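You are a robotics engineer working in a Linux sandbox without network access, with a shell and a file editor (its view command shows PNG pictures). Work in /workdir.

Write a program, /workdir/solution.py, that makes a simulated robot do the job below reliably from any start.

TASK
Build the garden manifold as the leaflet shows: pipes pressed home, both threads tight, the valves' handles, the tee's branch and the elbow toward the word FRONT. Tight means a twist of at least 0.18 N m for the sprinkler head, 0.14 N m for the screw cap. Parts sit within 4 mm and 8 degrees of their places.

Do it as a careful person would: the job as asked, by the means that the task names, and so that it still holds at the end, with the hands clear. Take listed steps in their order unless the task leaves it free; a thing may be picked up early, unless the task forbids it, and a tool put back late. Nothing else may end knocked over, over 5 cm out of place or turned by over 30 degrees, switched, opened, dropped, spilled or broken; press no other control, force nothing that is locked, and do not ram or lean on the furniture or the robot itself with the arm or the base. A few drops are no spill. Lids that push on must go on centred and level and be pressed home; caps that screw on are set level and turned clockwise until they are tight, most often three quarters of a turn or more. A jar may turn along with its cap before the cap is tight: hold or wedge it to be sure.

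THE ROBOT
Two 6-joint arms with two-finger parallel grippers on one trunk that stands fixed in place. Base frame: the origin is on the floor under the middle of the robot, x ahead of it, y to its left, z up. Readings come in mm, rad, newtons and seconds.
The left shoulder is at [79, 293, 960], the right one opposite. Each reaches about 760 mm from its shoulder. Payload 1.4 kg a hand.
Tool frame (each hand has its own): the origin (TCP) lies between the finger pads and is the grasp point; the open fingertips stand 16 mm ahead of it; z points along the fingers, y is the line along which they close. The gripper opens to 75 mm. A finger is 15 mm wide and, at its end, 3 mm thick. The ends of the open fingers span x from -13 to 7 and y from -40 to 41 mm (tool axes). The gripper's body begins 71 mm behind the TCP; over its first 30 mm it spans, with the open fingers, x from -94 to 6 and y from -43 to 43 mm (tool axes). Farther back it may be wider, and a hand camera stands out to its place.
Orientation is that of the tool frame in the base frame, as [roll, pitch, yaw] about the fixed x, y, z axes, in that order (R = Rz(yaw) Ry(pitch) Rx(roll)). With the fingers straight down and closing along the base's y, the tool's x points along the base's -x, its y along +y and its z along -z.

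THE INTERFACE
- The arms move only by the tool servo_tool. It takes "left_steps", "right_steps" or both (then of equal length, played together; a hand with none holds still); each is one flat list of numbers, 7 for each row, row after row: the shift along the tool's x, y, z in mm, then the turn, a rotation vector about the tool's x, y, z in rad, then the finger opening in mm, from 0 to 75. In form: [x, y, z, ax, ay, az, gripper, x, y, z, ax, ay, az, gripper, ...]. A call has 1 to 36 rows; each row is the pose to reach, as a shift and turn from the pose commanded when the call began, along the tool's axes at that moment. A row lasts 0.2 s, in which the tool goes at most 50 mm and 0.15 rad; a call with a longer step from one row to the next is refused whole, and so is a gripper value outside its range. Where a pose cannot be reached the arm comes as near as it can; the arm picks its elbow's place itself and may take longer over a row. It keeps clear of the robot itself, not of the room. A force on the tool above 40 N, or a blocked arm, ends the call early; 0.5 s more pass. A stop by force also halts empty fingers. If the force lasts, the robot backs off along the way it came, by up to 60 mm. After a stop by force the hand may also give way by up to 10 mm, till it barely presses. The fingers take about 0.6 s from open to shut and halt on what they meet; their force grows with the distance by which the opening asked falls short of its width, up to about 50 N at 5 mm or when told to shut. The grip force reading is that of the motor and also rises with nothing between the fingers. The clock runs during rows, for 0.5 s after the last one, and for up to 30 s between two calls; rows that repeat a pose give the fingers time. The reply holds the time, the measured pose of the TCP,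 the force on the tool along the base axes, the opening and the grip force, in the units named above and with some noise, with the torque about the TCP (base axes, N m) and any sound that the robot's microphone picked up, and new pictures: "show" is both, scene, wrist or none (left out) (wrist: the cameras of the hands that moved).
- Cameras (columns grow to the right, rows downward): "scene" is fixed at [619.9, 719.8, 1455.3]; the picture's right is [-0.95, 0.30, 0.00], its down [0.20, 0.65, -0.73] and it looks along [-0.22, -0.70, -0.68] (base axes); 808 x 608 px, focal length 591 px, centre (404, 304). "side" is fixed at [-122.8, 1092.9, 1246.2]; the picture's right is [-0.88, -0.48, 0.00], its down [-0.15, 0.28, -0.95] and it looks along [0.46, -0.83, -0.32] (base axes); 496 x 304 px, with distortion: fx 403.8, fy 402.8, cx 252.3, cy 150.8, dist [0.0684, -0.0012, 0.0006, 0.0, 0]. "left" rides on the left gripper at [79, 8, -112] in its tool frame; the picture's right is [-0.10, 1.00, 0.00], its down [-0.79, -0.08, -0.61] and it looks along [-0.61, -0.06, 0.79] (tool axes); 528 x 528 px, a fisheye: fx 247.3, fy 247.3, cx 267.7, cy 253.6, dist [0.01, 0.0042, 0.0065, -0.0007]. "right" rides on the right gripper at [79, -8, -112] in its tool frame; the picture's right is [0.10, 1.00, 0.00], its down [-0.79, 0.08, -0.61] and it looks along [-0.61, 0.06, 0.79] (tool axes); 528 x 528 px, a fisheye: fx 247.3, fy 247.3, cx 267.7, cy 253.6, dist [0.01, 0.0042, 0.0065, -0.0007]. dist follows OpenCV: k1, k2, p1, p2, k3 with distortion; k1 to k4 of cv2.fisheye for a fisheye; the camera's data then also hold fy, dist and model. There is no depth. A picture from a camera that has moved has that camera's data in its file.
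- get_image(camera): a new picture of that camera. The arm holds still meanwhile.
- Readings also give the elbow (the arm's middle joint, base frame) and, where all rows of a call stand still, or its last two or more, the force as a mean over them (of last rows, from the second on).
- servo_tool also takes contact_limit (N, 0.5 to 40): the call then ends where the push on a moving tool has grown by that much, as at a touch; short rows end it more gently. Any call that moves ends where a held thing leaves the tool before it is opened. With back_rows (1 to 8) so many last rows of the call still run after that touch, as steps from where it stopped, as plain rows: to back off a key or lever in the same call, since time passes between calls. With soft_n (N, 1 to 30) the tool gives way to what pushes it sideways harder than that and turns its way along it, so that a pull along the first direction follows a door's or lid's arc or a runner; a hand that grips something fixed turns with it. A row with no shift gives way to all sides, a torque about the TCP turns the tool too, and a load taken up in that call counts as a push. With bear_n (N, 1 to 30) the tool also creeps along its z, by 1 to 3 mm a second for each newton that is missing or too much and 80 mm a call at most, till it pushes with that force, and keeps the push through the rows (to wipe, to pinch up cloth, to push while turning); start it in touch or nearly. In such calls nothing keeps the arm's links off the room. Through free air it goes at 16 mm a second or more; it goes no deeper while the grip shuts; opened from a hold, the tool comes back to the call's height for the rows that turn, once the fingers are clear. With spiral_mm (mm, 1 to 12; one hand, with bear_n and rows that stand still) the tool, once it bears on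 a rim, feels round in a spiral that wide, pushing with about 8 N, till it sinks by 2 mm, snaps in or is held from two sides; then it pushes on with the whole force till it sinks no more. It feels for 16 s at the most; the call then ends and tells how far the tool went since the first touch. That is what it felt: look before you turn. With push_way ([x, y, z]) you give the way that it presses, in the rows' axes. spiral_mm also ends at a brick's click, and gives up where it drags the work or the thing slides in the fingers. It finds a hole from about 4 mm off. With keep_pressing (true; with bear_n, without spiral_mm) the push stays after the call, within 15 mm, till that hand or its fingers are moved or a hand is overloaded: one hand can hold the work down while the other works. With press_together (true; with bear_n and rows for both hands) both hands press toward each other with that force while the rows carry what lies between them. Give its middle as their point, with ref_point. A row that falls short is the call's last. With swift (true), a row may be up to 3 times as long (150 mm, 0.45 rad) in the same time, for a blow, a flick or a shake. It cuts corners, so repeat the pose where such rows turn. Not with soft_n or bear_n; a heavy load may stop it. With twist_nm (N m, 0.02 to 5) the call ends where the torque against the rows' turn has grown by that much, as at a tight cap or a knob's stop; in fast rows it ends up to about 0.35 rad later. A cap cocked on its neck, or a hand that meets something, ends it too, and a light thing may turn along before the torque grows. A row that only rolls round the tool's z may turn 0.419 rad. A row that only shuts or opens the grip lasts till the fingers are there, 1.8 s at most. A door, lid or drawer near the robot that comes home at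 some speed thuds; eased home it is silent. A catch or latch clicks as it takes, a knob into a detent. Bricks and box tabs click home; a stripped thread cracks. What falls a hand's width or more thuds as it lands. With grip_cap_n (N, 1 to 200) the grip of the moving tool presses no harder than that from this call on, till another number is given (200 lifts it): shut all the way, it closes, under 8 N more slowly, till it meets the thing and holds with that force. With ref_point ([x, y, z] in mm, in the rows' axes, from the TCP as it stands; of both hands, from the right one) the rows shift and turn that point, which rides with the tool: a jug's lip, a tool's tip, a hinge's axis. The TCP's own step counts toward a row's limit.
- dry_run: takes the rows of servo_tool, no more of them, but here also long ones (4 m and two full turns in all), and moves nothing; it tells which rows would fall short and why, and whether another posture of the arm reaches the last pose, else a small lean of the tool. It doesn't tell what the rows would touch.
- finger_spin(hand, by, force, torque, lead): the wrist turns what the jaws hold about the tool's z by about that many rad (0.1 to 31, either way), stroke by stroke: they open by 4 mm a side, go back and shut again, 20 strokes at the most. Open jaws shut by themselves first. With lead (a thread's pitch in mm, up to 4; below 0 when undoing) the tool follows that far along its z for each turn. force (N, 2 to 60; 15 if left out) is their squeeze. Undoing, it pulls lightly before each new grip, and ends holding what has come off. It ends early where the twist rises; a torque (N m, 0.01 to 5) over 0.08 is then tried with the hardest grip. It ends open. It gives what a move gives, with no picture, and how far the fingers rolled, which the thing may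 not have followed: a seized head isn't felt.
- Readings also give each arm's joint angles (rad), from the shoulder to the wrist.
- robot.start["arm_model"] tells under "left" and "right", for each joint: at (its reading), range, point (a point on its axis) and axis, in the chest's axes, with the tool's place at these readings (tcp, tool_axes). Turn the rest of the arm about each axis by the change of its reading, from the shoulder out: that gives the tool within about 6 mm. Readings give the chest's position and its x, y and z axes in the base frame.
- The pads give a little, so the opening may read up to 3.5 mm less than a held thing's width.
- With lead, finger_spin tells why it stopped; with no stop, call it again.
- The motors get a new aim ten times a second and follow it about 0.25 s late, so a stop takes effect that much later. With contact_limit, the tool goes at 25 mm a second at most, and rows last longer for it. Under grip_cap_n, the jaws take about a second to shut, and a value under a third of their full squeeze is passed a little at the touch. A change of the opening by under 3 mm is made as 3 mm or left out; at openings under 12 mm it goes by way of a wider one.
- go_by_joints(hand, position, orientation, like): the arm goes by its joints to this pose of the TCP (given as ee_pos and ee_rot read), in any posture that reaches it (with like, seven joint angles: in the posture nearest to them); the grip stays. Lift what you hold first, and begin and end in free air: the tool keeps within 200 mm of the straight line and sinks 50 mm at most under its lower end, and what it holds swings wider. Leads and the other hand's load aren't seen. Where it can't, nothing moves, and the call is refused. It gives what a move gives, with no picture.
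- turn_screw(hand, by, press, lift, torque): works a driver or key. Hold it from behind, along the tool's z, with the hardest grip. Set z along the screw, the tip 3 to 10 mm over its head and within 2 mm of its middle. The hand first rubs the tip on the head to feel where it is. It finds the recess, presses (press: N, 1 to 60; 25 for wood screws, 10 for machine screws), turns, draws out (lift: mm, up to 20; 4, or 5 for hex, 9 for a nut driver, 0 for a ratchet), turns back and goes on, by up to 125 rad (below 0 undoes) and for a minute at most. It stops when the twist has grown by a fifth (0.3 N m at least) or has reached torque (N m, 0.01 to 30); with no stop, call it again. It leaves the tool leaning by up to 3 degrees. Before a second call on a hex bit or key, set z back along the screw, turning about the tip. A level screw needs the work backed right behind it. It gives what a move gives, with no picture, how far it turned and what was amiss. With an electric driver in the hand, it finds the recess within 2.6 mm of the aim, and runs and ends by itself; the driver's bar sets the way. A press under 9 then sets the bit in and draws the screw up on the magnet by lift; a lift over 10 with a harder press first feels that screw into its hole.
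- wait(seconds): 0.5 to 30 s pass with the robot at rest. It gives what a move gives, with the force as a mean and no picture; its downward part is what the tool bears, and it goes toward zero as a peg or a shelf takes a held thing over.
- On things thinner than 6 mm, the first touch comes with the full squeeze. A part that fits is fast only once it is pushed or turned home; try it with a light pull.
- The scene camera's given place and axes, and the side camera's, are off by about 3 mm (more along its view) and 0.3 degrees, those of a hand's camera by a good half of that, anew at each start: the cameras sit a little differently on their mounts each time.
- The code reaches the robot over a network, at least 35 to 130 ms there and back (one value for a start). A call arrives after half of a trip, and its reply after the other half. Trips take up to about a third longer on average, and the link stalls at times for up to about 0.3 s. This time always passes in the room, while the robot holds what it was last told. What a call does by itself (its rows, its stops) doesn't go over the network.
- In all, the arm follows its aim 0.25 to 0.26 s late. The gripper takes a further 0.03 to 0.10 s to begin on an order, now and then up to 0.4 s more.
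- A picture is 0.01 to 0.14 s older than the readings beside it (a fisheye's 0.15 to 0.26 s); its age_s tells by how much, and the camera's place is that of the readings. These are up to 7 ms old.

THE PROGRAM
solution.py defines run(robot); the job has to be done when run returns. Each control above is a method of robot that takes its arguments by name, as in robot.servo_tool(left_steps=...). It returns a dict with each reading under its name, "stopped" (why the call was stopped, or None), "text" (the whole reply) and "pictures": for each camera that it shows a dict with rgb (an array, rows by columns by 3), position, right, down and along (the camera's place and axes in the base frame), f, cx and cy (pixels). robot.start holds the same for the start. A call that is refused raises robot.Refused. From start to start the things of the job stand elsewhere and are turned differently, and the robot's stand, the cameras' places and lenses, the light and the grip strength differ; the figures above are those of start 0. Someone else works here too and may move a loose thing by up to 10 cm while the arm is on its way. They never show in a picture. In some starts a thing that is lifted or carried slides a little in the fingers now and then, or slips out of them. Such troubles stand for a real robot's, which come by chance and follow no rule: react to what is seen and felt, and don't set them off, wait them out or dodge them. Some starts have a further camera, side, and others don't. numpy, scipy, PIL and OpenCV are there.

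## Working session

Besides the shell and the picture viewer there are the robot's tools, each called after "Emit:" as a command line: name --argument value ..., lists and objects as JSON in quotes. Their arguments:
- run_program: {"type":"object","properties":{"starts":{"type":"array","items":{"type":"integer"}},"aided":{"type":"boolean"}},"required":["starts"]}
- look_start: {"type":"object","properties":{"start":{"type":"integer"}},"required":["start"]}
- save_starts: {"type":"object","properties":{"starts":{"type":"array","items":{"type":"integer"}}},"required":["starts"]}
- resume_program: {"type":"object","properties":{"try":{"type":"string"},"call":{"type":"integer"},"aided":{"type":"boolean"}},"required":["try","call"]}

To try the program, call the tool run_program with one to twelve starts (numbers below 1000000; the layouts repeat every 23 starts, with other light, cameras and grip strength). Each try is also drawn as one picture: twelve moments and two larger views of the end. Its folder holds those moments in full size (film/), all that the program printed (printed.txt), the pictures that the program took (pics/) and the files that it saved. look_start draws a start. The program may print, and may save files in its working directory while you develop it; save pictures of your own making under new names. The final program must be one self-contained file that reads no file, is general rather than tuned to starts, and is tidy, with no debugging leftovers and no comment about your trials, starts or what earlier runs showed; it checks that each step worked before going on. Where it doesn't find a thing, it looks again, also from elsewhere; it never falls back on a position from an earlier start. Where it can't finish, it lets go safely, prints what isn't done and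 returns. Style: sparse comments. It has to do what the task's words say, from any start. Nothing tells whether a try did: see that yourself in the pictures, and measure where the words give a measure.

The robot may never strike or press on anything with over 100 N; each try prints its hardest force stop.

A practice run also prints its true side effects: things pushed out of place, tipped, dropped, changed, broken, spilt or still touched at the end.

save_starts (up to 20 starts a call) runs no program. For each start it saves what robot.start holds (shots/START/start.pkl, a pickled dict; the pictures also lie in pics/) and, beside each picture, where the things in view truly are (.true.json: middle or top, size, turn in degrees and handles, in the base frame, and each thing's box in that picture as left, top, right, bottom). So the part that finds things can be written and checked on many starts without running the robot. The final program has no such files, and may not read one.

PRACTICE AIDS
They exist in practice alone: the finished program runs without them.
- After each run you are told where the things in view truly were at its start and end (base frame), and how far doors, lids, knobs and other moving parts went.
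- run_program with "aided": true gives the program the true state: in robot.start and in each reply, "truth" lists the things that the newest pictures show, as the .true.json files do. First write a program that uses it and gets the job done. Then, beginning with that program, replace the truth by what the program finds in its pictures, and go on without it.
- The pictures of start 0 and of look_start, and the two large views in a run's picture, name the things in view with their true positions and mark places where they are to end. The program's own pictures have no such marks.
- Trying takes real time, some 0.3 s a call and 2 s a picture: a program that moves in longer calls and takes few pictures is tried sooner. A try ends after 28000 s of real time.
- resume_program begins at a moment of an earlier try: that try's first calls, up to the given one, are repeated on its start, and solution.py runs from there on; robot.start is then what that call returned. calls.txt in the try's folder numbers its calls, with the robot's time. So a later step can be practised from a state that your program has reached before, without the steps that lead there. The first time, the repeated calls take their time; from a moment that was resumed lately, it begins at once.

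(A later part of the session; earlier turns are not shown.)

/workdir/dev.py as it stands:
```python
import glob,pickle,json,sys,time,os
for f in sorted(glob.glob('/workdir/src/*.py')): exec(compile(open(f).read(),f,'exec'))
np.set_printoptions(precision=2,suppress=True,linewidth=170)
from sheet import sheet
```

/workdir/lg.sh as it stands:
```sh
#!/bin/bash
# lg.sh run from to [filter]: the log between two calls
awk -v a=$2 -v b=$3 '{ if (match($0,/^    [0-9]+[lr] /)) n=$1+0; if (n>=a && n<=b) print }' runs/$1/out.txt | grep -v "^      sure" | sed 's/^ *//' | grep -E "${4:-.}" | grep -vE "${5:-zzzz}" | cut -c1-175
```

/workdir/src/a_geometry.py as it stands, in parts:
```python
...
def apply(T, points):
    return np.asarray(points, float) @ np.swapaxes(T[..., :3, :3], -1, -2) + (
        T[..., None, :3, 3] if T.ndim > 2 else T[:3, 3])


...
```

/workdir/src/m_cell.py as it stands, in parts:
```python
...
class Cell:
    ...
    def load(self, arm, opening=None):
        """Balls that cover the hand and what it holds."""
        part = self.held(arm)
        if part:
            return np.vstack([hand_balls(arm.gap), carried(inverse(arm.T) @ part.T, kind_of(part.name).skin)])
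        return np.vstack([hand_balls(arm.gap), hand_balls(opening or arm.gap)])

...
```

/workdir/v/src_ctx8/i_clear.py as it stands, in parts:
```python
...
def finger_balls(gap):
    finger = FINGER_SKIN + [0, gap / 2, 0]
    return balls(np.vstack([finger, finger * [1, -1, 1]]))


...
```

```bash
cd /workdir && ./lg.sh 028_start80 636 660
```

```text
636r _go2<enter g23.4 F(-1 -2 2) Tz0.04 miss(-10.2 -2.3 -1.0) lean0.1 askew-0.1
637r _go2<enter g23.4 F(-1 -0 4) Tz0.03 miss(-9.8 -1.5 -1.2) lean0.2 askew-0.0
638r _go2<enter g23.4 F(-1 -2 3) Tz0.04 miss(-7.9 -0.7 -2.0) lean0.5 askew-0.1
639r touch<enter g23.4 F(-1 0 -0) Tz0.04 miss(-6.8 0.3 -0.6) lean0.9 askew-0.0
640r _go2<enter g23.4 F(-1 -2 4) Tz0.02 miss(-7.4 -0.1 -1.9) lean0.7 askew-0.1
641r _go2<enter g23.4 F(-1 -2 4) Tz0.01 miss(-7.1 -0.4 -1.4) lean0.7 askew-0.1
642r _go2<enter g23.4 F(0 -0 4) Tz0.00 miss(-7.3 0.4 -1.6) lean0.7 askew-0.0
643r touch<enter g23.4 F(-0 -1 4) Tz-0.03 miss(-6.9 -0.4 -0.9) lean0.8 askew-0.0
644r _go2<enter g23.4 F(0 -0 -2) Tz0.00 miss(-18.5 -7.4 4.3) lean1.2 askew0.2
645r watch<review g23.4 F(-0 -0 -1) Tz0.00 miss(-17.0 -7.1 3.8) lean0.7 askew-1.6 hand(35.9 2.5 13.5) s38 T(-2.3 2.8 2.2) t1 y-96.0 |79 T(0.6 3.3 1.2) t0 y-89.0
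646l second_look<watch g74.9 F(-0 -0 -0) Tz0.01 miss(-18.1 -7.6 4.2) lean0.6 askew-2.2 hand(36.1 2.5 12.8) s52 T(-2.1 2.8 1.7) t1 y-96.0 |68 T(0.3 3.2 1.2) t0 y-89.0
647r _go2<enter g23.4 F(-2 -1 2) Tz-0.02 miss(-15.9 -7.3 -0.2) lean0.6 askew-3.3 hand(36.0 3.0 12.7) s56 T(-2.5 2.7 2.0) t1 y-93.0 |76 T(0.4 3.2 1.2) t0 y-89.0
648l second_look<enter g74.9 F(-1 0 1) Tz0.02 miss(-16.2 -7.4 -0.0) lean0.7 askew-3.3 hand(36.0 3.0 12.5) s52 T(-2.4 2.8 1.9) t1 y-93.0 |71 T(0.3 3.2 1.2) t0 y-89.0
649r _go2<enter g23.1 F(-1 -1 5) Tz-0.03 miss(-8.1 -3.3 -1.4) lean0.7 askew-0.2
650r _go2<enter g23.1 F(-1 -1 6) Tz0.01 miss(-8.2 -2.1 -1.7) lean0.7 askew0.1
651r _go2<enter g23.1 F(-2 -1 6) Tz-0.02 miss(-6.0 -0.8 -1.9) lean1.2 askew-0.1
652r touch<enter g23.1 F(-0 -0 2) Tz-0.01 miss(-6.2 -0.2 -1.1) lean1.3 askew-0.0
653r _go2<enter g23.1 F(-1 -0 6) Tz-0.03 miss(-5.8 -0.7 -2.2) lean1.3 askew-0.1
654r _go2<enter g23.1 F(-1 -1 7) Tz-0.03 miss(-6.0 0.1 -2.1) lean1.2 askew-0.0
655r _go2<enter g23.1 F(-3 -0 8) Tz-0.06 miss(-5.6 0.1 -3.0) lean1.3 askew0.0
656r touch<enter g23.1 F(-0 0 5) Tz-0.01 miss(-5.1 -0.4 -1.0) lean1.4 askew-0.0
657r _go2<enter g23.1 F(-2 -0 7) Tz-0.04 miss(-5.9 0.5 -2.6) lean1.3 askew0.0
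658r _go2<enter g23.1 F(-2 -1 9) Tz-0.06 miss(-5.4 -0.1 -2.8) lean1.3 askew0.2
659r _go2<enter g23.1 F(-2 -0 8) Tz0.01 miss(-4.7 0.1 -3.0) lean1.4 askew0.1
660r touch<enter g23.1 F(-1 -1 6) Tz-0.02 miss(-4.2 -0.6 -1.8) lean1.5 askew0.0
```

```bash
cd /workdir && ./lg.sh 028_start80 596 636; python - <<'E'
import pickle,numpy as np
np.set_printoptions(precision=1,suppress=True,linewidth=170)
log=pickle.load(open('runs/028_start80/tape.pkl','rb'))
for n in range(606,622):
    name,args,r=log[n][:3]
    if 'right_steps' not in args: continue
    st=np.array(args.get('right_steps',args.get('left_steps'))).reshape(-1,7)
    print(n,len(st),st[-1],np.array(r['right_ee_pos']),np.array(r['right_wrist_force']),np.array(r['right_joint angles']).round(3).tolist(),[l for l in r['text'].split('\n') if 'reach' in l or 'short' in l])
E
```

```text
596r _go2<let_go g41.9 F(1 2 0) Tz0.03 miss(-0.3 -0.0 -23.5) lean0.4 askew0.3 s66 T(-2.2 3.2 1.3) t0 y-89.0 |80 T(0.5 3.4 1.2) t0 y-89.0
597l second_look<leave g74.9 F(-0 -1 -0) Tz0.01 miss(-0.2 0.1 -23.7) lean0.5 askew0.3 s47 T(-2.3 3.2 1.4) t0 y-89.0 |55 T(0.5 3.4 1.2) t0 y-89.0
fitted blue valve True sure 45 miss (-0.1 -0.0 -23.8) askew 0.2  T(-2.2 3.3 1.5) t0 y-89.0 |  T(0.5 3.4 1.2) t0 y-89.0
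>install #597 t=1473 == red valve
>grab #597 t=1473 red valve R at(606 -365 729) axis(0.0 -0.0 1.0) tilt44 reach549 grip(-0 -2 71) cost0.4 play16
>reach_for #597 t=1473 
598l travel<park g74.9 F(-0 -0 -1) Tz-0.04
599r travel<reach_for g41.9 F(1 -1 0) Tz-0.03 s57 T(2.4 3.8 0.3) t0 y-90.0
600r _go2<reach_for g41.9 F(-2 0 0) Tz0.00 s56 T(2.5 3.8 0.3) t0 y-90.0
601r _go2<close_in g41.9 F(-2 0 0) Tz0.04 s52 T(2.5 3.8 0.3) t0 y-90.0
602r _go2<close_in g41.9 F(-0 0 -1) Tz0.00 s53 T(2.5 3.8 0.3) t0 y-90.0
603r pinch<grasp g23.4 F(0 -0 -1) Tz0.03
604r pinch<grasp g23.4 F(1 -1 -1) Tz-0.01
605r _go2<take g23.4 F(-0 0 -1) Tz0.01
606r watch<take g23.4 F(-0 -1 -1) Tz-0.02 hand(29.9 -0.0 18.2) s15 T(-6.0 7.9 -0.4) t10 y-113.0
>regain #606 t=1495 
>enter #606 t=1495 
607r travel<enter g23.4 F(0 -0 -0) Tz0.00 miss(-0.7 -0.8 19.4) lean1.9 askew0.2 hand(30.2 -0.1 18.9) s16 T(-10.7 6.5 0.8) t13 y-110.0 |83 T(0.8 3.5 1.2) t0 y-89.0
608l travel<stand_by g74.9 F(-0 0 0) Tz0.01 miss(-0.7 -0.8 19.4) lean1.9 askew0.2
standby 0.4s dist 276 angle 66
609r watch<review g23.4 F(-1 0 -0) Tz-0.04 miss(4.9 -1.4 15.5) lean7.3 askew0.6 hand(31.8 -0.4 22.8) s23 T(-12.2 7.4 4.7) t13 y-110.0 |81 T(1.1 3.6 1.2) t0 y-89.0
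610l second_look<watch g74.9 F(1 -1 1) Tz-0.02 miss(3.5 -1.5 16.4) lean7.8 askew0.7 hand(32.4 -0.4 21.0) s11 T(-10.5 7.5 3.9) t13 y-110.0 |65 T(1.0 3.7 1.2) t0 y-89.0
>regain #610 t=1508 
611r regain<watch g23.4 F(0 -1 -0) Tz0.01 miss(-0.1 -1.0 19.7) lean13.6 askew-11.5 hand(35.6 1.8 14.2) s36 T(-3.3 4.5 2.1) t13 y-110.0 |83 T(1.0 3.7 1.2) t0 y-89.0
612l second_look<regain g74.9 F(-0 1 -0) Tz0.00 miss(-0.7 -1.2 19.8) lean13.1 askew-13.2 hand(35.6 2.0 13.9) s42 T(-3.2 4.3 0.8) t13 y-110.0 |60 T(0.9 3.6 1.2) t0 y-89.0
613r _go2<enter g23.4 F(0 0 -0) Tz-0.05 miss(-10.0 -4.5 0.6) lean0.5 askew-0.2 hand(35.7 2.0 13.9) s38 T(-3.2 3.7 2.4) t0 y-98.0 |78 T(0.9 3.6 1.2) t0 y-89.0
614l second_look<enter g74.9 F(-1 -0 0) Tz0.02 miss(-10.5 -4.7 0.9) lean0.5 askew-0.8 hand(35.8 2.1 13.6) s48 T(-2.8 3.7 2.1) t0 y-98.0 |63 T(0.9 3.6 1.2) t0 y-89.0
615r _go2<enter g23.4 F(0 0 -0) Tz-0.01 miss(-9.2 -5.0 -0.3) lean0.1 askew0.1
616r _go2<enter g23.4 F(-1 0 -0) Tz-0.03 miss(-10.6 -5.8 -1.3) lean0.4 askew0.1
617r _go2<enter g23.4 F(-1 -0 -0) Tz-0.03 miss(-8.1 -3.7 -0.1) lean0.3 askew0.2
618r touch<enter g23.4 F(2 1 0) Tz-0.05 miss(-6.9 -3.1 -0.1) lean0.6 askew0.1
619r _go2<enter g23.4 F(0 -1 -1) Tz0.00 miss(-8.7 -4.6 -0.8) lean0.1 askew-0.0
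620r _go2<enter g23.4 F(-0 -0 -0) Tz0.00 miss(-7.0 -3.1 -1.3) lean0.4 askew-0.0
621r _go2<enter g23.4 F(-3 -2 -0) Tz-0.01 miss(-5.4 -1.9 -1.8) lean0.8 askew0.0
622r touch<enter g23.4 F(1 1 1) Tz-0.01 miss(-6.5 -1.5 -0.5) lean0.8 askew0.0
623r _go2<enter g23.4 F(-1 -2 0) Tz0.01 miss(-9.6 -4.1 -1.3) lean0.1 askew-0.1
624r _go2<enter g23.4 F(-1 -0 1) Tz-0.02 miss(-9.4 -3.6 -0.7) lean0.1 askew-0.0
625r _go2<enter g23.4 F(-0 -0 1) Tz0.06 miss(-8.7 -3.3 -1.3) lean0.1 askew-0.1
626r touch<enter g23.4 F(0 1 1) Tz0.00 miss(-8.8 -2.3 -0.8) lean0.4 askew0.1
627r _go2<enter g23.4 F(2 2 -2) Tz-0.02 miss(-18.4 -9.4 9.7) lean1.0 askew-0.0
628r watch<review g23.4 F(1 1 -1) Tz-0.03 miss(-18.2 -9.7 9.4) lean0.5 askew-0.0 hand(35.7 2.1 13.6) s37 T(-2.7 3.5 1.5) t1 y-97.0 |81 T(0.5 3.4 1.1) t0 y-89.0
629l second_look<watch g74.9 F(1 -0 1) Tz0.04 miss(-19.3 -10.2 9.8) lean1.1 askew-0.7 hand(36.0 2.1 12.8) s51 T(-2.0 3.7 1.0) t1 y-97.0 |62 T(0.6 3.3 1.2) t0 y-89.0
630r _go2<enter g23.4 F(-1 -0 -1) Tz-0.02 miss(-12.8 -6.2 -0.4) lean0.5 askew0.3 hand(36.0 2.1 12.8) s39 T(-2.3 4.2 1.3) t1 y-96.0 |73 T(0.5 3.4 1.2) t0 y-89.0
631l second_look<enter g74.9 F(-0 0 1) Tz0.01 miss(-13.0 -6.3 -0.3) lean0.6 askew-0.2 hand(36.0 2.1 12.7) s47 T(-2.1 4.2 1.2) t1 y-96.0 |56 T(0.6 3.4 1.2) t0 y-89.0
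632r _go2<enter g23.4 F(-1 -1 3) Tz-0.02 miss(-11.7 -5.1 -0.8) lean0.4 askew-0.1
633r _go2<enter g23.4 F(-1 -1 3) Tz-0.03 miss(-10.9 -3.9 -1.0) lean0.2 askew-0.1
634r _go2<enter g23.4 F(-1 -1 3) Tz0.02 miss(-10.0 -2.7 -0.7) lean0.1 askew-0.0
635r touch<enter g23.4 F(0 -1 0) Tz0.00 miss(-9.9 -3.0 0.0) lean0.2 askew-0.1
636r _go2<enter g23.4 F(-1 -2 2) Tz0.04 miss(-10.2 -2.3 -1.0) lean0.1 askew-0.1
606 3 [0. 0. 0. 0. 0. 0. 0.] [ 610.2 -364.5  830.8] [-0.1 -0.9 -1.4] [-0.152, 0.738, 0.0, 1.581, 0.049, 1.428, -0.087] []
607 22 [-28.8 370.5 -81.1  -0.    0.   -0.    0. ] [572.3   1.  940.6] [ 0.1 -0.4 -0.3] [0.609, 0.82, 0.0, 0.984, 0.606, 1.96, 0.424] []
609 3 [0. 0. 0. 0. 0. 0. 0.] [572.1   0.5 939.5] [-0.7  0.5 -0.2] [0.609, 0.822, 0.0, 0.984, 0.606, 1.96, 0.424] []
611 3 [0. 0. 0. 0. 0. 0. 0.] [572.2   0.3 939.1] [ 0.  -0.8 -0.2] [0.609, 0.822, 0.0, 0.984, 0.606, 1.96, 0.424] []
613 13 [10.3 -4.3 14.5 -0.2  0.2 -0.2  0. ] [577.4  -0.7 920.5] [ 0.2  0.4 -0.1] [0.539, 1.152, 0.0, 0.346, 1.061, 1.691, 0.248] []
615 7 [-0.7  0.5  3.7 -0.  -0.  -0.   0. ] [578.   -0.5 919.6] [ 0.1  0.  -0.5] [0.536, 1.176, 0.0, 0.302, 1.082, 1.674, 0.234] []
616 6 [ 0.2  1.8  0.6 -0.  -0.   0.   0. ] [577.   -1.1 918.5] [-1.   0.1 -0.2] [0.536, 1.173, 0.0, 0.311, 1.082, 1.674, 0.234] []
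617 6 [-0.3  1.7  0.7 -0.  -0.   0.   0. ] [578.7   0.7 919.9] [-0.6 -0.2 -0.3] [0.536, 1.154, 0.0, 0.349, 1.052, 1.67, 0.236] []
618 3 [-7.3  1.2 -9.9 -0.  -0.  -0.   0. ] [579.4   1.4 920. ] [1.9 0.9 0.3] [0.536, 1.147, 0.0, 0.363, 1.038, 1.67, 0.236] []
619 7 [ 8.7 -0.7  9.9  0.   0.  -0.   0. ] [577.5   1.5 919.1] [ 0.4 -1.  -0.7] [0.539, 1.18, 0.0, 0.295, 1.084, 1.674, 0.237] []
620 6 [ 0.1  0.3  1.  -0.  -0.  -0.   0. ] [578.8   2.7 918.7] [-0.1 -0.5 -0.3] [0.539, 1.178, 0.0, 0.302, 1.073, 1.674, 0.239] []
621 6 [ 1.5  0.5  0.5 -0.   0.  -0.   0. ] [580.    3.7 918.4] [-3.1 -2.  -0.5] [0.541, 1.155, 0.0, 0.354, 1.035, 1.676, 0.239] []
```

```bash
cd /workdir && ./lg.sh 028_start69 530 552 | head -50; echo; ./lg.sh 028_start83 455 474 | head -40
```

```text
530r _go2<enter g25.8 F(2 1 0) Tz-0.01 miss(-1.4 0.1 2.8) lean0.8 askew0.2
531r touch<enter g25.8 F(2 1 0) Tz-0.03 miss(-0.7 -0.4 -5.9) lean0.7 askew0.1
>press_home #531 t=1176 
532r touch<sink g25.8 F(1 -0 3) Tz0.02 miss(-1.1 0.9 -23.3) lean0.7 askew0.2
533r review_guided<sink g25.8 F(-0 -1 2) Tz0.04 miss(0.1 0.1 -22.9) lean0.7 askew0.3 hand(22.9 11.2 17.6) s72 T(0.9 0.8 0.5) t1 y-90.0 |52 T(3.5 -0.1 0.9) t0 y-91.0
534l second_look<review_guided g75.1 F(0 0 1) Tz0.00 miss(0.1 0.2 -23.1) lean0.7 askew0.4 hand(22.7 11.2 18.0) s71 T(0.3 0.4 0.6) t1 y-90.0 |58 T(3.1 -0.1 0.9) t0 y-91.0
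>leave #534 t=1180 
535r touch<leave g25.8 F(-2 -1 1) Tz-0.01 miss(0.5 -0.5 -23.3) lean0.7 askew0.4
536r let_go<leave g41.8 F(-1 -1 0) Tz0.02 miss(-0.3 -0.0 -22.3) lean0.8 askew0.4
537r _go2<let_go g41.8 F(2 1 1) Tz-0.03 miss(-0.2 -0.1 -22.8) lean0.2 askew-0.5 s75 T(0.7 0.4 0.6) t1 y-91.0 |50 T(3.4 0.6 0.9) t0 y-91.0
538l second_look<leave g75.1 F(0 -0 1) Tz0.02 miss(-0.2 -0.1 -23.0) lean0.4 askew0.1 s69 T(0.3 0.2 0.8) t1 y-91.0 |60 T(3.0 0.5 0.9) t0 y-91.0
fitted tee True sure 50 miss (-0.3 -0.0 -22.9) askew -0.2  T(-0.3 -0.0 0.4) t1 y-91.0 |  T(3.0 0.5 0.9) t0 y-91.0
>install #538 t=1185 == washer
>grab #538 t=1185 washer L at(425 -257 737) axis(0.0 -0.0 1.0) tilt44 reach658 grip(-7 0 13) cost0.7 play16
>reach_for #538 t=1185 
539r travel<park g41.8 F(2 -1 -0) Tz0.03
540l travel<reach_for g46.9 F(-0 -1 0) Tz-0.04 s57 T(1.5 1.3 -0.9) t0 y-90.0
541l _go2<reach_for g46.9 F(-2 3 0) Tz-0.01 s52 T(1.7 1.2 -1.0) t0 y-90.0
542l _go2<close_in g46.9 F(-2 3 -0) Tz0.00 s42 T(1.8 1.0 -1.1) t0 y-90.0
543l _go2<close_in g46.9 F(-1 3 0) Tz-0.02 s48 T(1.8 0.8 -1.2) t0 y-90.0
544l pinch<grasp g29.2 F(-2 2 1) Tz0.00
545l pinch<grasp g29.2 F(-1 2 0) Tz0.00
546l _go2<take g28.9 F(1 -2 -0) Tz-0.04
547l watch<take g28.9 F(2 -2 0) Tz0.01 hand(2.6 0.3 11.7) s14 T(2.3 1.0 -35.0) t0 y-89.0
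>regain #547 t=1205 
>enter #547 t=1205 
548l travel<enter g28.9 F(0 0 1) Tz0.01 miss(-0.7 -0.9 21.0) lean1.1 hand(2.7 0.3 11.8) s0 T(-135.9 -476.0 -191.5) t0 y-89.0 |79 T(2.6 0.4 1.0) t0 y-91.0
549r travel<stand_by g74.8 F(-1 -1 -1) Tz-0.01 miss(-0.7 -0.9 21.0) lean1.1
standby 0.2s dist 274 angle 80
550l watch<review g28.9 F(1 0 -0) Tz0.03 miss(-1.1 -0.5 19.3) lean1.6 hand(3.5 0.3 12.4) s2 T(-135.6 -476.3 -190.0) t0 y-89.0 |78 T(2.4 0.3 1.0) t0 y-91.0
551r second_look<watch g74.8 F(-1 -2 -0) Tz-0.04 miss(-3.4 -0.1 20.2) lean1.5 hand(4.4 0.6 10.5) s23 T(-133.7 -476.5 -190.9) t0 y-89.0 |76 T(2.2 0.5 1.0) t0 y-91.0
>regain #551 t=1219 
!!TROUBLE enter 551 the washer is not seen between the fingers
>recover #551 t=1219 
>find_header #551 t=1219 
552l travel<park g28.9 F(1 -0 -0) Tz0.00

455r pinch<grasp g29.1 F(-1 -0 2) Tz-0.02
456r _go2<take g29.1 F(-0 1 -0) Tz0.00
457r watch<take g29.1 F(-0 0 -1) Tz-0.04 hand(1.2 -0.1 13.2) s9 T(0.8 2.1 -32.4) t0 y-89.0
>regain #457 t=1102 
>recover #457 t=1102 
458r recover<install g45.1 F(1 0 -1) Tz0.01
>seek #458 t=1104 
>search 458 ['washer'] [[242.0, -492.0], [512.0, -222.0]]
459r travel<look_at g75.0 F(-0 1 -0) Tz-0.06
460r travel<look_at g75.0 F(-2 1 0) Tz0.00
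461r travel<look_at g75.0 F(2 -0 0) Tz-0.01
462r travel<look_at g75.0 F(1 -1 -0) Tz-0.02
find washe(376 -356)14
463r travel<look_at g75.0 F(1 0 -1) Tz0.00
464r travel<look_at g75.0 F(0 0 -1) Tz0.01
find washe(376 -357)16
searched 8s 464 missing [] washe(376 -357 738)
>grab #464 t=1128 washer R at(376 -357 737) axis(0.0 0.0 1.0) tilt44 reach314 grip(-7 0 13) cost0.4 play16
>reach_for #464 t=1128 
465r travel<reach_for g47.0 F(0 -1 -1) Tz0.00 s58 T(0.5 2.6 -0.5) t0 y-89.0
466r _go2<reach_for g47.0 F(-0 1 2) Tz-0.04 s57 T(0.5 2.6 -0.6) t0 y-89.0
467r _go2<close_in g47.0 F(-1 -0 0) Tz0.01 s57 T(0.7 2.5 -0.7) t0 y-89.0
468r pinch<grasp g29.1 F(-1 0 1) Tz0.00
469r pinch<grasp g29.1 F(-1 -1 1) Tz-0.01
470r _go2<take g29.1 F(0 0 -1) Tz0.01
471r watch<take g29.1 F(-0 -0 -1) Tz-0.03 hand(6.3 0.7 14.7) s5 T(2.3 2.3 -28.1) t0 y-89.0
>regain #471 t=1145 
472r regain<watch g29.1 F(0 1 -0) Tz0.02 hand(-17.7 -0.1 -9.6) s66 T(2.7 2.8 -62.4) t0 y-89.0
>recover #472 t=1147 
>put_away #472 t=1147 
!!TROUBLE put_away 472 no way to set down the washer
>recover #472 t=1147 
>recover #472 t=1147 
>put_away #472 t=1147 
!!TROUBLE put_away 472 no way to set down the washer
>recover #472 t=1147 
>recover #472 t=1147 
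>put_away #472 t=1147 
!!TROUBLE put_away 472 no way to set down the washer
>recover #472 t=1147 
```

```bash
cd /workdir && for r in runs/027_* runs/028_*; do echo "== $r"; grep -A12 -E ">grab .* washer" $r/out.txt | grep -E ">grab|watch<take|touch<grab" | sed 's/^ *//' | cut -c1-130; done
```

```text
== runs/027_start46
>grab #780 t=1700 washer L at(425 -256 737) axis(0.0 0.0 1.0) tilt44 reach658 grip(-7 0 9) cost0.7 play16
790l watch<take g29.1 F(-0 0 -1) Tz-0.02 hand(2.6 0.2 10.3) s26 T(1.7 -4.9 -26.6) t31 y-99.0
>grab #798 t=1755 washer L at(428 -256 735) axis(-0.0 -0.1 1.0) tilt47 reach659 grip(-8 0 8) cost1.0 play16
808l watch<take g39.8 F(3 -3 -3) Tz-0.05 hand(5.6 -0.4 11.6) s16 T(2.1 -2.4 -1.7) t27 y-96.0
>grab #816 t=1811 washer L at(424 -252 736) axis(0.0 -0.4 0.9) tilt42 reach655 grip(-10 0 11) cost0.9 play16
826l watch<take g29.6 F(1 -1 -1) Tz-0.02 hand(6.2 0.0 12.5) s22 T(2.7 3.1 -29.3) t31 y-101.0
>grab #834 t=1866 washer L at(426 -246 737) axis(0.0 -0.1 1.0) tilt45 reach651 grip(-8 0 8) cost0.8 play16
>grab #843 t=1908 washer L at(425 -250 736) axis(0.0 -0.1 1.0) tilt41 reach653 grip(-7 0 9) cost0.9 play16
853l watch<take g29.9 F(-0 1 -1) Tz0.00 hand(0.6 0.4 11.1) s55 T(1.6 -0.8 -2.9) t25 y-111.0
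== runs/027_start51
>grab #469 t=1204 washer R at(327 -356 737) axis(-0.0 0.0 1.0) tilt8 reach271 grip(-1 0 11) cost0.2 play16
478r watch<take g29.9 F(-0 -1 -0) Tz0.02 hand(-0.9 -0.0 9.9) s66 T(-1.4 0.4 1.0) t0 y-90.0
== runs/027_start54
>grab #414 t=949 washer L at(374 -204 738) axis(0.0 0.0 1.0) tilt31 reach588 grip(-5 0 10) cost0.5 play16
424l watch<take g30.3 F(-0 0 -0) Tz-0.01 hand(-0.2 -0.1 10.3) s58 T(6.3 -5.6 -1.0) t11 y-95.0
== runs/027_start60
>grab #608 t=1423 washer R at(375 -357 738) axis(0.0 -0.0 1.0) tilt44 reach314 grip(-7 0 9) cost0.5 play16
617r watch<take g29.1 F(0 0 -1) Tz-0.03 hand(0.8 0.0 11.2) s5 T(1.3 0.5 -30.5) t0 y-90.0
>grab #624 t=1465 washer R at(375 -358 738) axis(0.0 0.0 1.0) tilt44 reach314 grip(-7 0 9) cost0.5 play16
633r watch<take g29.1 F(-2 -0 -1) Tz0.00 hand(1.2 0.1 10.9) s46 T(1.6 0.1 -5.8) t1 y-90.0
== runs/028_start69
>grab #538 t=1185 washer L at(425 -257 737) axis(0.0 -0.0 1.0) tilt44 reach658 grip(-7 0 13) cost0.7 play16
547l watch<take g28.9 F(2 -2 0) Tz0.01 hand(2.6 0.3 11.7) s14 T(2.3 1.0 -35.0) t0 y-89.0
== runs/028_start72
== runs/028_start74
>grab #615 t=1449 washer R at(326 -356 738) axis(0.0 -0.0 1.0) tilt14 reach270 grip(-3 0 11) cost0.2 play16
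623r watch<take g29.9 F(-0 0 -0) Tz0.02 hand(-1.0 0.1 10.7) s69 T(-0.5 0.1 1.0) t0 y-90.0
== runs/028_start77
>grab #472 t=1142 washer L at(373 -204 738) axis(0.0 0.0 1.0) tilt30 reach589 grip(-4 0 14) cost0.4 play16
482l watch<take g29.9 F(0 -1 0) Tz0.00 hand(3.4 0.6 13.1) s65 T(3.1 -1.6 0.4) t1 y-90.0
== runs/028_start80
>grab #713 t=1706 washer R at(423 -307 738) axis(0.0 -0.0 1.0) tilt7 reach364 grip(1 0 15) cost0.1 play16
722r watch<take g29.0 F(0 -1 -1) Tz-0.03 hand(2.0 -0.2 12.8) s8 T(0.8 2.7 -31.3) t0 y-90.0
>grab #729 t=1760 washer R at(420 -308 737) axis(-0.0 0.0 1.0) tilt7 reach361 grip(1 0 15) cost0.1 play16
736r watch<take g29.0 F(1 0 -1) Tz0.01 hand(4.7 0.4 14.6) s10 T(3.4 1.6 -27.4) t0 y-89.0
>grab #742 t=1804 washer L at(395 3 720) axis(-0.0 0.0 1.0) tilt22 reach445 grip(-2 0 15) cost0.5 play16
>grab #771 t=1952 washer R at(419 -308 737) axis(-0.0 0.0 1.0) tilt7 reach360 grip(1 0 15) cost0.1 play16
780r watch<take g29.0 F(1 0 0) Tz-0.02 hand(3.7 -0.3 12.8) s7 T(6.0 3.5 -27.8) t0 y-78.0
>grab #787 t=2009 washer R at(420 -308 737) axis(0.0 0.0 1.0) tilt7 reach361 grip(1 0 15) cost0.1 play16
794r watch<take g29.0 F(-1 -1 -1) Tz-0.04 hand(4.8 0.2 14.3) s13 T(5.7 1.4 -28.6) t0 y-92.0
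>grab #800 t=2052 washer L at(397 0 720) axis(-0.0 0.0 1.0) tilt22 reach448 grip(-2 0 15) cost0.5 play16
>grab #820 t=2148 washer R at(420 -308 737) axis(0.0 0.0 1.0) tilt7 reach361 grip(1 0 15) cost0.1 play16
827r watch<take g29.0 F(-0 1 -2) Tz-0.04 hand(4.3 1.4 13.9) s5 T(3.7 1.8 -28.4) t0 y-93.0
>grab #834 t=2198 washer R at(419 -307 737) axis(0.0 0.0 1.0) tilt7 reach360 grip(1 0 15) cost0.1 play16
841r watch<take g29.0 F(-0 -1 -1) Tz0.03 hand(3.4 1.2 13.5) s6 T(3.5 2.3 -28.4) t0 y-95.0
>grab #848 t=2247 washer L at(417 -305 737) axis(0.0 0.0 1.0) tilt53 reach693 grip(-9 0 12) cost1.3 play16
857l watch<take g29.0 F(2 -1 -1) Tz-0.02 hand(2.2 -0.1 12.2) s35 T(6.3 -0.3 -3.0) t6 y-105.0
== runs/028_start83
>grab #449 t=1080 washer R at(375 -357 738) axis(0.0 -0.0 1.0) tilt44 reach313 grip(-7 0 13) cost0.4 play16
457r watch<take g29.1 F(-0 0 -1) Tz-0.04 hand(1.2 -0.1 13.2) s9 T(0.8 2.1 -32.4) t0 y-89.0
>grab #464 t=1128 washer R at(376 -357 737) axis(0.0 0.0 1.0) tilt44 reach314 grip(-7 0 13) cost0.4 play16
471r watch<take g29.1 F(-0 -0 -1) Tz-0.03 hand(6.3 0.7 14.7) s5 T(2.3 2.3 -28.1) t0 y-89.0
== runs/028_start85
== runs/028_start89
>grab #445 t=1038 washer L at(375 -306 737) axis(0.0 0.0 1.0) tilt53 reach674 grip(-9 0 12) cost1.0 play16
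454l watch<take g29.2 F(1 -2 -1) Tz-0.01 hand(3.0 0.1 13.4) s23 T(1.5 0.2 -3.9) t1 y-89.0
>grab #471 t=1099 washer L at(491 180 903) axis(0.0 0.0 1.0) tilt14 reach444 grip(-3 0 11) cost0.2 play16
```

```bash
cd /workdir && cat pv.py | head -30; grep -n "FINGER =" -A3 src/*.py; python pv.py 028_start83 467,471 4 60
```

```text
# pv.py run call[,call..] [zoom half cx cy] : wrist pictures of these calls; O=0 leaves out the overlay
from dv2 import *
exec(open('/workdir/harness.py').read())
def folder(r): return glob.glob('/workdir/runs/'+r+'*')[0] if not os.path.exists('/workdir/runs/'+r) else '/workdir/runs/'+r
_pal={}
def look_of(log,files,n):
    while len(log[n])<4: n+=1
    e=log[n][3]; v=View(_fill(log[n][2],files)['pictures'][e['hand']]); v.T=e['view']; v.hands=[Body('hand',gripper(round(e['gap'])),e['tool'])]
    k=tuple(e['white']); v.palette=_pal[k]=_pal.get(k) or Palette(e['white']); B=[Body(m,SHAPES[m],T) for m,T,h in e['bodies']]
    for b,(m,T,h) in zip(B,e['bodies']): b.held=h
    return n,v,B
def tile(ims,f='v/a.png',w=1100):
    k=max(1,min(len(ims),int(w/ims[0].shape[1]))); ims=ims+[ims[0]*0]*(-len(ims)%k); cv2.imwrite(f,np.vstack([np.hstack(ims[i:i+k]) for i in range(0,len(ims),k)]))
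def crop(v,B,z,half,cx,cy,text=''):
    im=draw(v,Outline(v,B,B+v.hands) if B else None,z); cx,cy=np.clip([cx,cy],half,528-half); im=im[int(z*(cy-half)):,int(z*(cx-half)):][:int(2*z*half),:int(2*z*half)].copy(); cv2.putText(im,text,(3,14),0,.5,(0,0,255)); return im
if __name__=='__main__':
    log,files=load_tape(folder(sys.argv[1])); z,half,cx,cy=[float(x) for x in (sys.argv[3:]+['2','80','267','220'][len(sys.argv)-3:])]; ims=[]
    for n in map(int,sys.argv[2].split(',')):
        n,v,B=look_of(log,files,n); ims.append(crop(v,B*(os.environ.get('O')!='0'),z,half,cx,cy,str(n)))
    tile(ims)
src/bb_parts.py:76:FINGER = np.array([(6.4, 0, 14.7), (-5.6, 0, 15.3), (-23.4, 0, -6.9), (-44.7, 0, -46.7), (15, 0, -68),
src/bb_parts.py-77-                   (5.2, 2.2, 16.1), (3.5, 25.2, -49.9), (15.1, 17, -65.7), (-46.5, 8.7, -50)])
src/bb_parts.py-78-
src/bb_parts.py-79-
```

```bash
cd /workdir && ./lg.sh 028_start72 333 345 | head -30; python pv.py 028_start72 335,336 2 130; echo; ./lg.sh 028_start85 228 244 | tail -12
```

```text
333r second_look<leave g74.9 F(0 -0 0) Tz-0.02 miss(-0.4 -0.0 -23.2) lean0.6 s66 T(1.4 1.5 1.0) t0 y-137.0 |61 T(1.3 0.8 0.9) t0 y-94.0
fitted long pipe True sure 37 miss (-0.3 -0.0 -23.0) askew 0.0  T(1.2 1.6 0.8) t0 y-137.0 |  T(1.3 0.8 0.9) t0 y-94.0
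>install #333 t=837 == adaptor
>grab #333 t=837 adaptor R at(355 -118 748) axis(0.2 -0.9 -0.4) tilt38 reach333 grip(-10 0 44) cost1.2 play16
>reach_for #333 t=837 
334l travel<park g36.7 F(2 0 1) Tz0.03
335r travel<reach_for g34.7 F(-1 2 1) Tz0.00 s54 T(3.5 -0.2 -1.3) t112 y-157.0
336r _go2<reach_for g34.7 F(0 1 0) Tz0.02 s57 T(3.5 0.0 -1.3) t112 y-157.0
337r _go2<close_in g34.7 F(-1 -2 8) Tz-0.29 s50 T(3.4 0.1 -1.3) t112 y-157.0
!!TROUBLE reach_for 337 the right hand has met something
>recover #337 t=855 
338r _go2<recover g34.7 F(-1 1 -1) Tz-0.04
>grab #338 t=858 adaptor R at(355 -117 748) axis(0.2 -0.9 -0.4) tilt36 reach333 grip(-10 0 44) cost1.0 play16
>reach_for #338 t=858 
339r travel<reach_for g34.7 F(1 0 1) Tz0.05 s55 T(3.6 -0.1 -1.3) t112 y-157.0
340r _go2<reach_for g34.7 F(0 -0 0) Tz0.01 s50 T(3.5 -0.0 -1.4) t112 y-157.0
341r _go2<close_in g34.7 F(-1 -2 6) Tz-0.27 s46 T(3.4 0.1 -1.4) t112 y-157.0
!!TROUBLE reach_for 341 the right hand has met something
>recover #341 t=864 
342r _go2<recover g34.7 F(-0 -0 0) Tz-0.01
>grab #342 t=867 adaptor R at(355 -117 748) axis(0.2 -0.9 -0.4) tilt36 reach333 grip(-10 0 44) cost1.0 play16
>reach_for #342 t=867 
343r travel<reach_for g34.7 F(-0 0 0) Tz-0.03 s56 T(3.7 0.1 -1.4) t112 y-157.0
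344r _go2<reach_for g34.7 F(-0 -1 1) Tz0.00 s57 T(3.6 0.1 -1.4) t112 y-157.0
345r _go2<close_in g34.7 F(-1 -3 8) Tz-0.27 s57 T(3.5 0.2 -1.4) t112 y-157.0
!!TROUBLE reach_for 345 the right hand has met something
>recover #345 t=873 

>recover #243 t=846 
>recover #243 t=846 
>recover #243 t=846 
>recover #243 t=846 
>recover #243 t=846 
>recover #243 t=846 
!!TROUBLE install 243 no way to bring the long pipe to its place
Stopped: no way to bring the long pipe to its place.
>withdraw #243 t=846 
244r travel<park g75.0 F(-0 1 -1) Tz-0.03
Not done: long pipe, short pipe, short pipe, long pipe, adaptor, blue valve, red valve, tee, washer, sprinkler head, stub pipe, stub pipe, stub pipe, hose tail, elbow, stop en
END calls 244 clock 880.4 cpu 745
```

View /workdir/v/a.png

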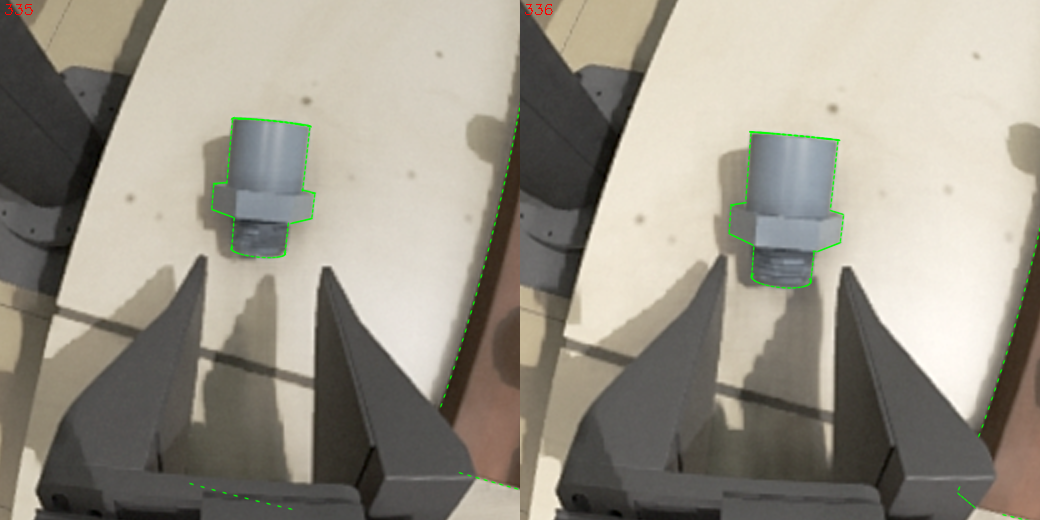

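```bash
cd /workdir && python - <<'E'
import pickle,numpy as np
np.set_printoptions(precision=2,suppress=True,linewidth=170)
log=pickle.load(open('runs/028_start72/tape.pkl','rb'))
for n in (335,336,337,338,341):
    name,args,r=log[n][:3]
    st=np.array(args.get('right_steps',args.get('left_steps'))).reshape(-1,7)
    print(n,len(st),st[-1],np.array(r['right_ee_pos']),np.array(r['right_ee_rot']),np.array(r['right_wrist_force']),r['right_wrist_torque'],np.array(r['right_joint angles']).round(3).tolist())
from dv2 import *
for n in (336,337):
    e=log[n][3]; T=e['tool']; print(T); f=apply(T,finger_balls(34.7)[:,:3]); print(f[f[:,2].argsort()[:2]], f[f[:,2].argsort()[:12]][:,:2])
E
python pv.py 028_start72 337 3 130
```

```text
335 30 [162.    17.53 -12.11   0.78   0.95   2.41  35.4 ] [ 376.3 -180.3  771.6] [-3.07 -0.71  1.69] [-1.2  1.7  1. ] [0.03, 0.0, 0.0] [-0.058, 0.815, 0.0, 1.918, 0.654, 0.89, 1.276]
336 5 [ 1.34 -3.87 24.67  0.01 -0.01 -0.01 35.4 ] [ 372.  -167.3  755.6] [-3.06 -0.7   1.69] [0.1 0.6 0.3] [-0.01, 0.02, 0.02] [-0.016, 0.843, 0.0, 1.948, 0.565, 0.894, 1.332]
337 5 [-0.75  0.59 11.96  0.   -0.   -0.   35.4 ] [ 371.6 -162.9  749.4] [-3.06 -0.7   1.69] [-1.3 -1.8  7.6] [-0.74, -0.43, -0.29] [-0.002, 0.859, 0.0, 1.948, 0.539, 0.894, 1.349]
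338 11 [ 16.57   4.06 -60.83  -0.03   0.    -0.01  35.4 ] [ 376.4 -181.5  794.2] [-3.06 -0.7   1.69] [-1.   0.9 -1.4] [-0.01, 0.01, -0.04] [-0.056, 0.745, 0.0, 1.92, 0.723, 0.904, 1.283]
341 5 [-0.81  2.94 10.61 -0.   -0.   -0.   35.4 ] [ 372.1 -162.2  748.3] [-3.06 -0.69  1.69] [-1.1 -2.   6.4] [-0.68, -0.37, -0.27] [0.003, 0.857, 0.0, 1.95, 0.532, 0.904, 1.358]
[[  -0.13    0.98   -0.13  364.74]
 [   0.78    0.18    0.6  -168.47]
 [   0.61   -0.02   -0.79  751.25]
 [   0.      0.      0.      1.  ]]
[[ 381.19 -163.93  736.14]
 [ 347.09 -170.34  736.96]] [[ 381.19 -163.93]
 [ 347.09 -170.34]
 [ 382.5  -170.71]
 [ 348.41 -177.12]
 [ 383.82 -177.5 ]
 [ 349.72 -183.91]
 [ 379.39 -153.77]
 [ 385.13 -184.28]
 [ 345.3  -160.18]
 [ 386.03 -181.12]
 [ 351.04 -190.69]
 [ 385.08 -168.56]]
[[  -0.13    0.98   -0.13  364.37]
 [   0.78    0.18    0.59 -164.11]
 [   0.61   -0.02   -0.8   745.11]
 [   0.      0.      0.      1.  ]]
[[ 380.82 -159.65  729.98]
 [ 346.72 -166.02  730.83]] [[ 380.82 -159.65]
 [ 346.72 -166.02]
 [ 382.13 -166.43]
 [ 348.03 -172.8 ]
 [ 383.44 -173.2 ]
 [ 349.34 -179.58]
 [ 379.04 -149.46]
 [ 384.75 -179.98]
 [ 344.94 -155.84]
 [ 385.65 -176.82]
 [ 350.65 -186.36]
 [ 384.71 -164.26]]
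```

View /workdir/v/a.png

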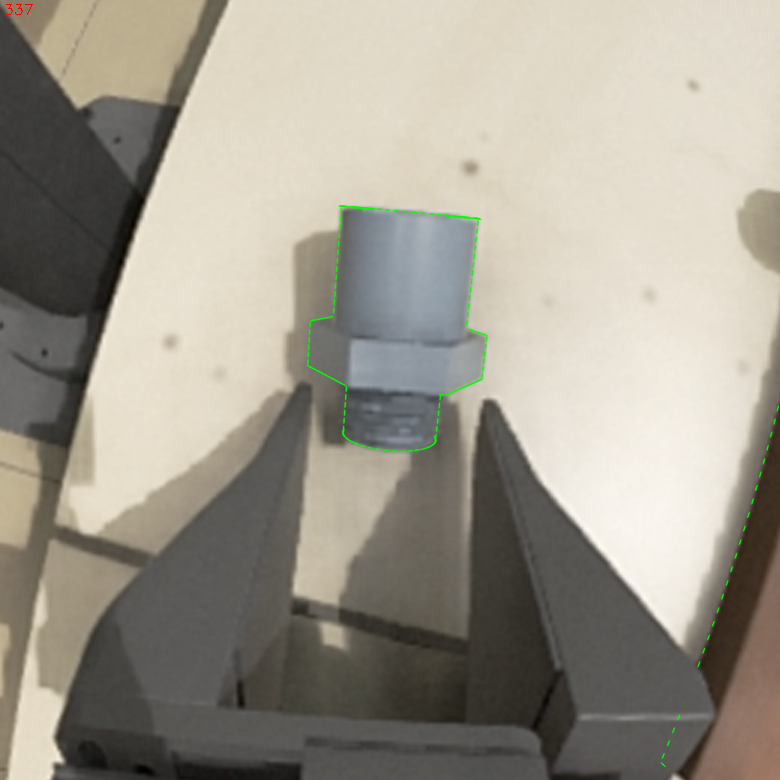

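```bash
cd /workdir && head -30 runs/028_start72/out.txt | cut -c1-330 | grep -E "search|find " ; python pv.py 028_start72 12,13 1.3 210 267 210
```

```text
>search 2 ['long pipe', 'long pipe', 'short pipe', 'short pipe', 'stub pipe', 'stub pipe', 'stub pipe'] [[310.0, 190.0], [656.0, 495.0]]
   find long (539 311)50 long (567 378)49 short(477 305)30 short(494 357)17 stub (414 300)46 stub (441 367)32 stub (378 361)35
   find short(494 357)26
  searched 16s 8 missing [] long (540 311 786); long (567 378 786); short(477 306 769); short(494 357 740)(-0.9 0.5 0.0); stub (414 300 760); stub (440 367 759); stub (378 361 760)
>search 8 ['screw cap', 'adaptor', 'blue valve', 'red valve', 'tee', 'washer', 'sprinkler head', 'hose tail', 'elbow', 'stop end'] [[299.0, -557.0], [641.0, -165.0]]
   find red v(550 -364)43 blue (551 -309)47 tee(544 -419)48 sprin(373 -362)53 elbow(486 -383)29 hose (418 -345)46 stop (437 -469)38 washe(374 -307)22 screw(338 -413)48 adapt(360 -138)32
   find elbow(485 -383)30 washe(374 -307)29 adapt(361 -138)40
  searched 103s 21 missing [] screw(338 -414 738); adapt(361 -138 738)(0.2 -0.9 -0.4); blue (551 -309 767); red v(550 -364 767); tee(544 -419 768); washe(374 -307 739); sprin(374 -362 751); hose (419 -345 756); elbow(485 -383 755)(-0.2 -0.2 1.0); stop (437 -469 744)
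```

View /workdir/v/a.png

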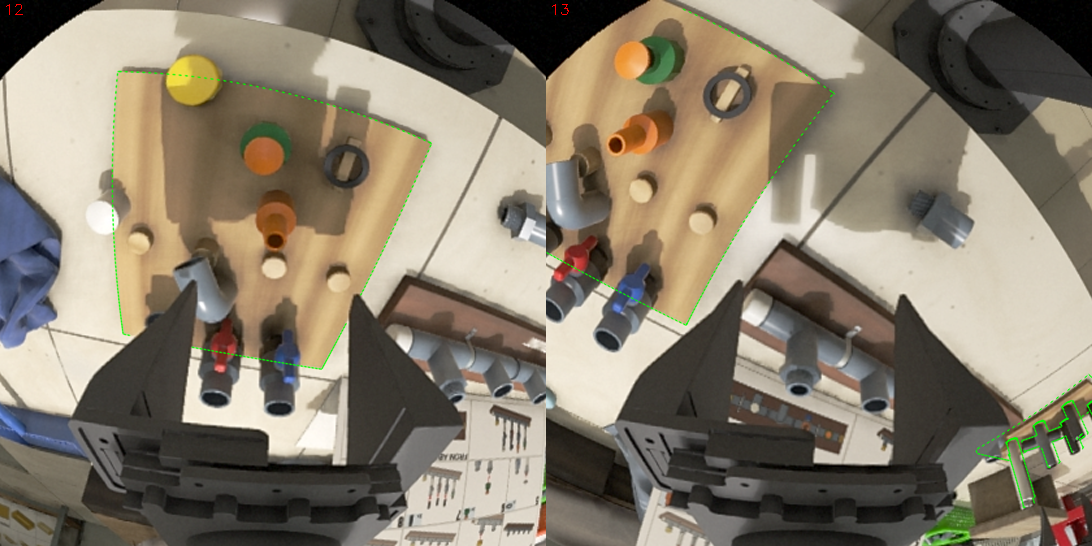

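```bash
cd /workdir && ls runs/028_start72/film | head -30; python - <<'E'
import cv2,glob
f=sorted(glob.glob('runs/028_start72/film/*'))
for x in f: print(x,cv2.imread(x).shape)
E
sed -n 76,83p src/bb_parts.py
```

```text
00_0s.png
01_39s.png
02_64s.png
03_126s.png
04_191s.png
05_238s.png
06_321s.png
07_401s.png
08_498s.png
09_625s.png
10_781s.png
11_958s.png
runs/028_start72/film/00_0s.png (400, 640, 3)
runs/028_start72/film/01_39s.png (400, 640, 3)
runs/028_start72/film/02_64s.png (400, 640, 3)
runs/028_start72/film/03_126s.png (400, 640, 3)
runs/028_start72/film/04_191s.png (400, 640, 3)
runs/028_start72/film/05_238s.png (400, 640, 3)
runs/028_start72/film/06_321s.png (400, 640, 3)
runs/028_start72/film/07_401s.png (400, 640, 3)
runs/028_start72/film/08_498s.png (400, 640, 3)
runs/028_start72/film/09_625s.png (400, 640, 3)
runs/028_start72/film/10_781s.png (400, 640, 3)
runs/028_start72/film/11_958s.png (400, 640, 3)
FINGER = np.array([(6.4, 0, 14.7), (-5.6, 0, 15.3), (-23.4, 0, -6.9), (-44.7, 0, -46.7), (15, 0, -68),
                   (5.2, 2.2, 16.1), (3.5, 25.2, -49.9), (15.1, 17, -65.7), (-46.5, 8.7, -50)])


@lru_cache(None)
def gripper(gap):
    return Shape(sum((block((FINGER + [0, gap / 2, 0]) * [1, side, 1], ROBOT) for side in (-1, 1)),
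                     box((-95, -8), (-50, 50), (-200, -62), ROBOT)))
```

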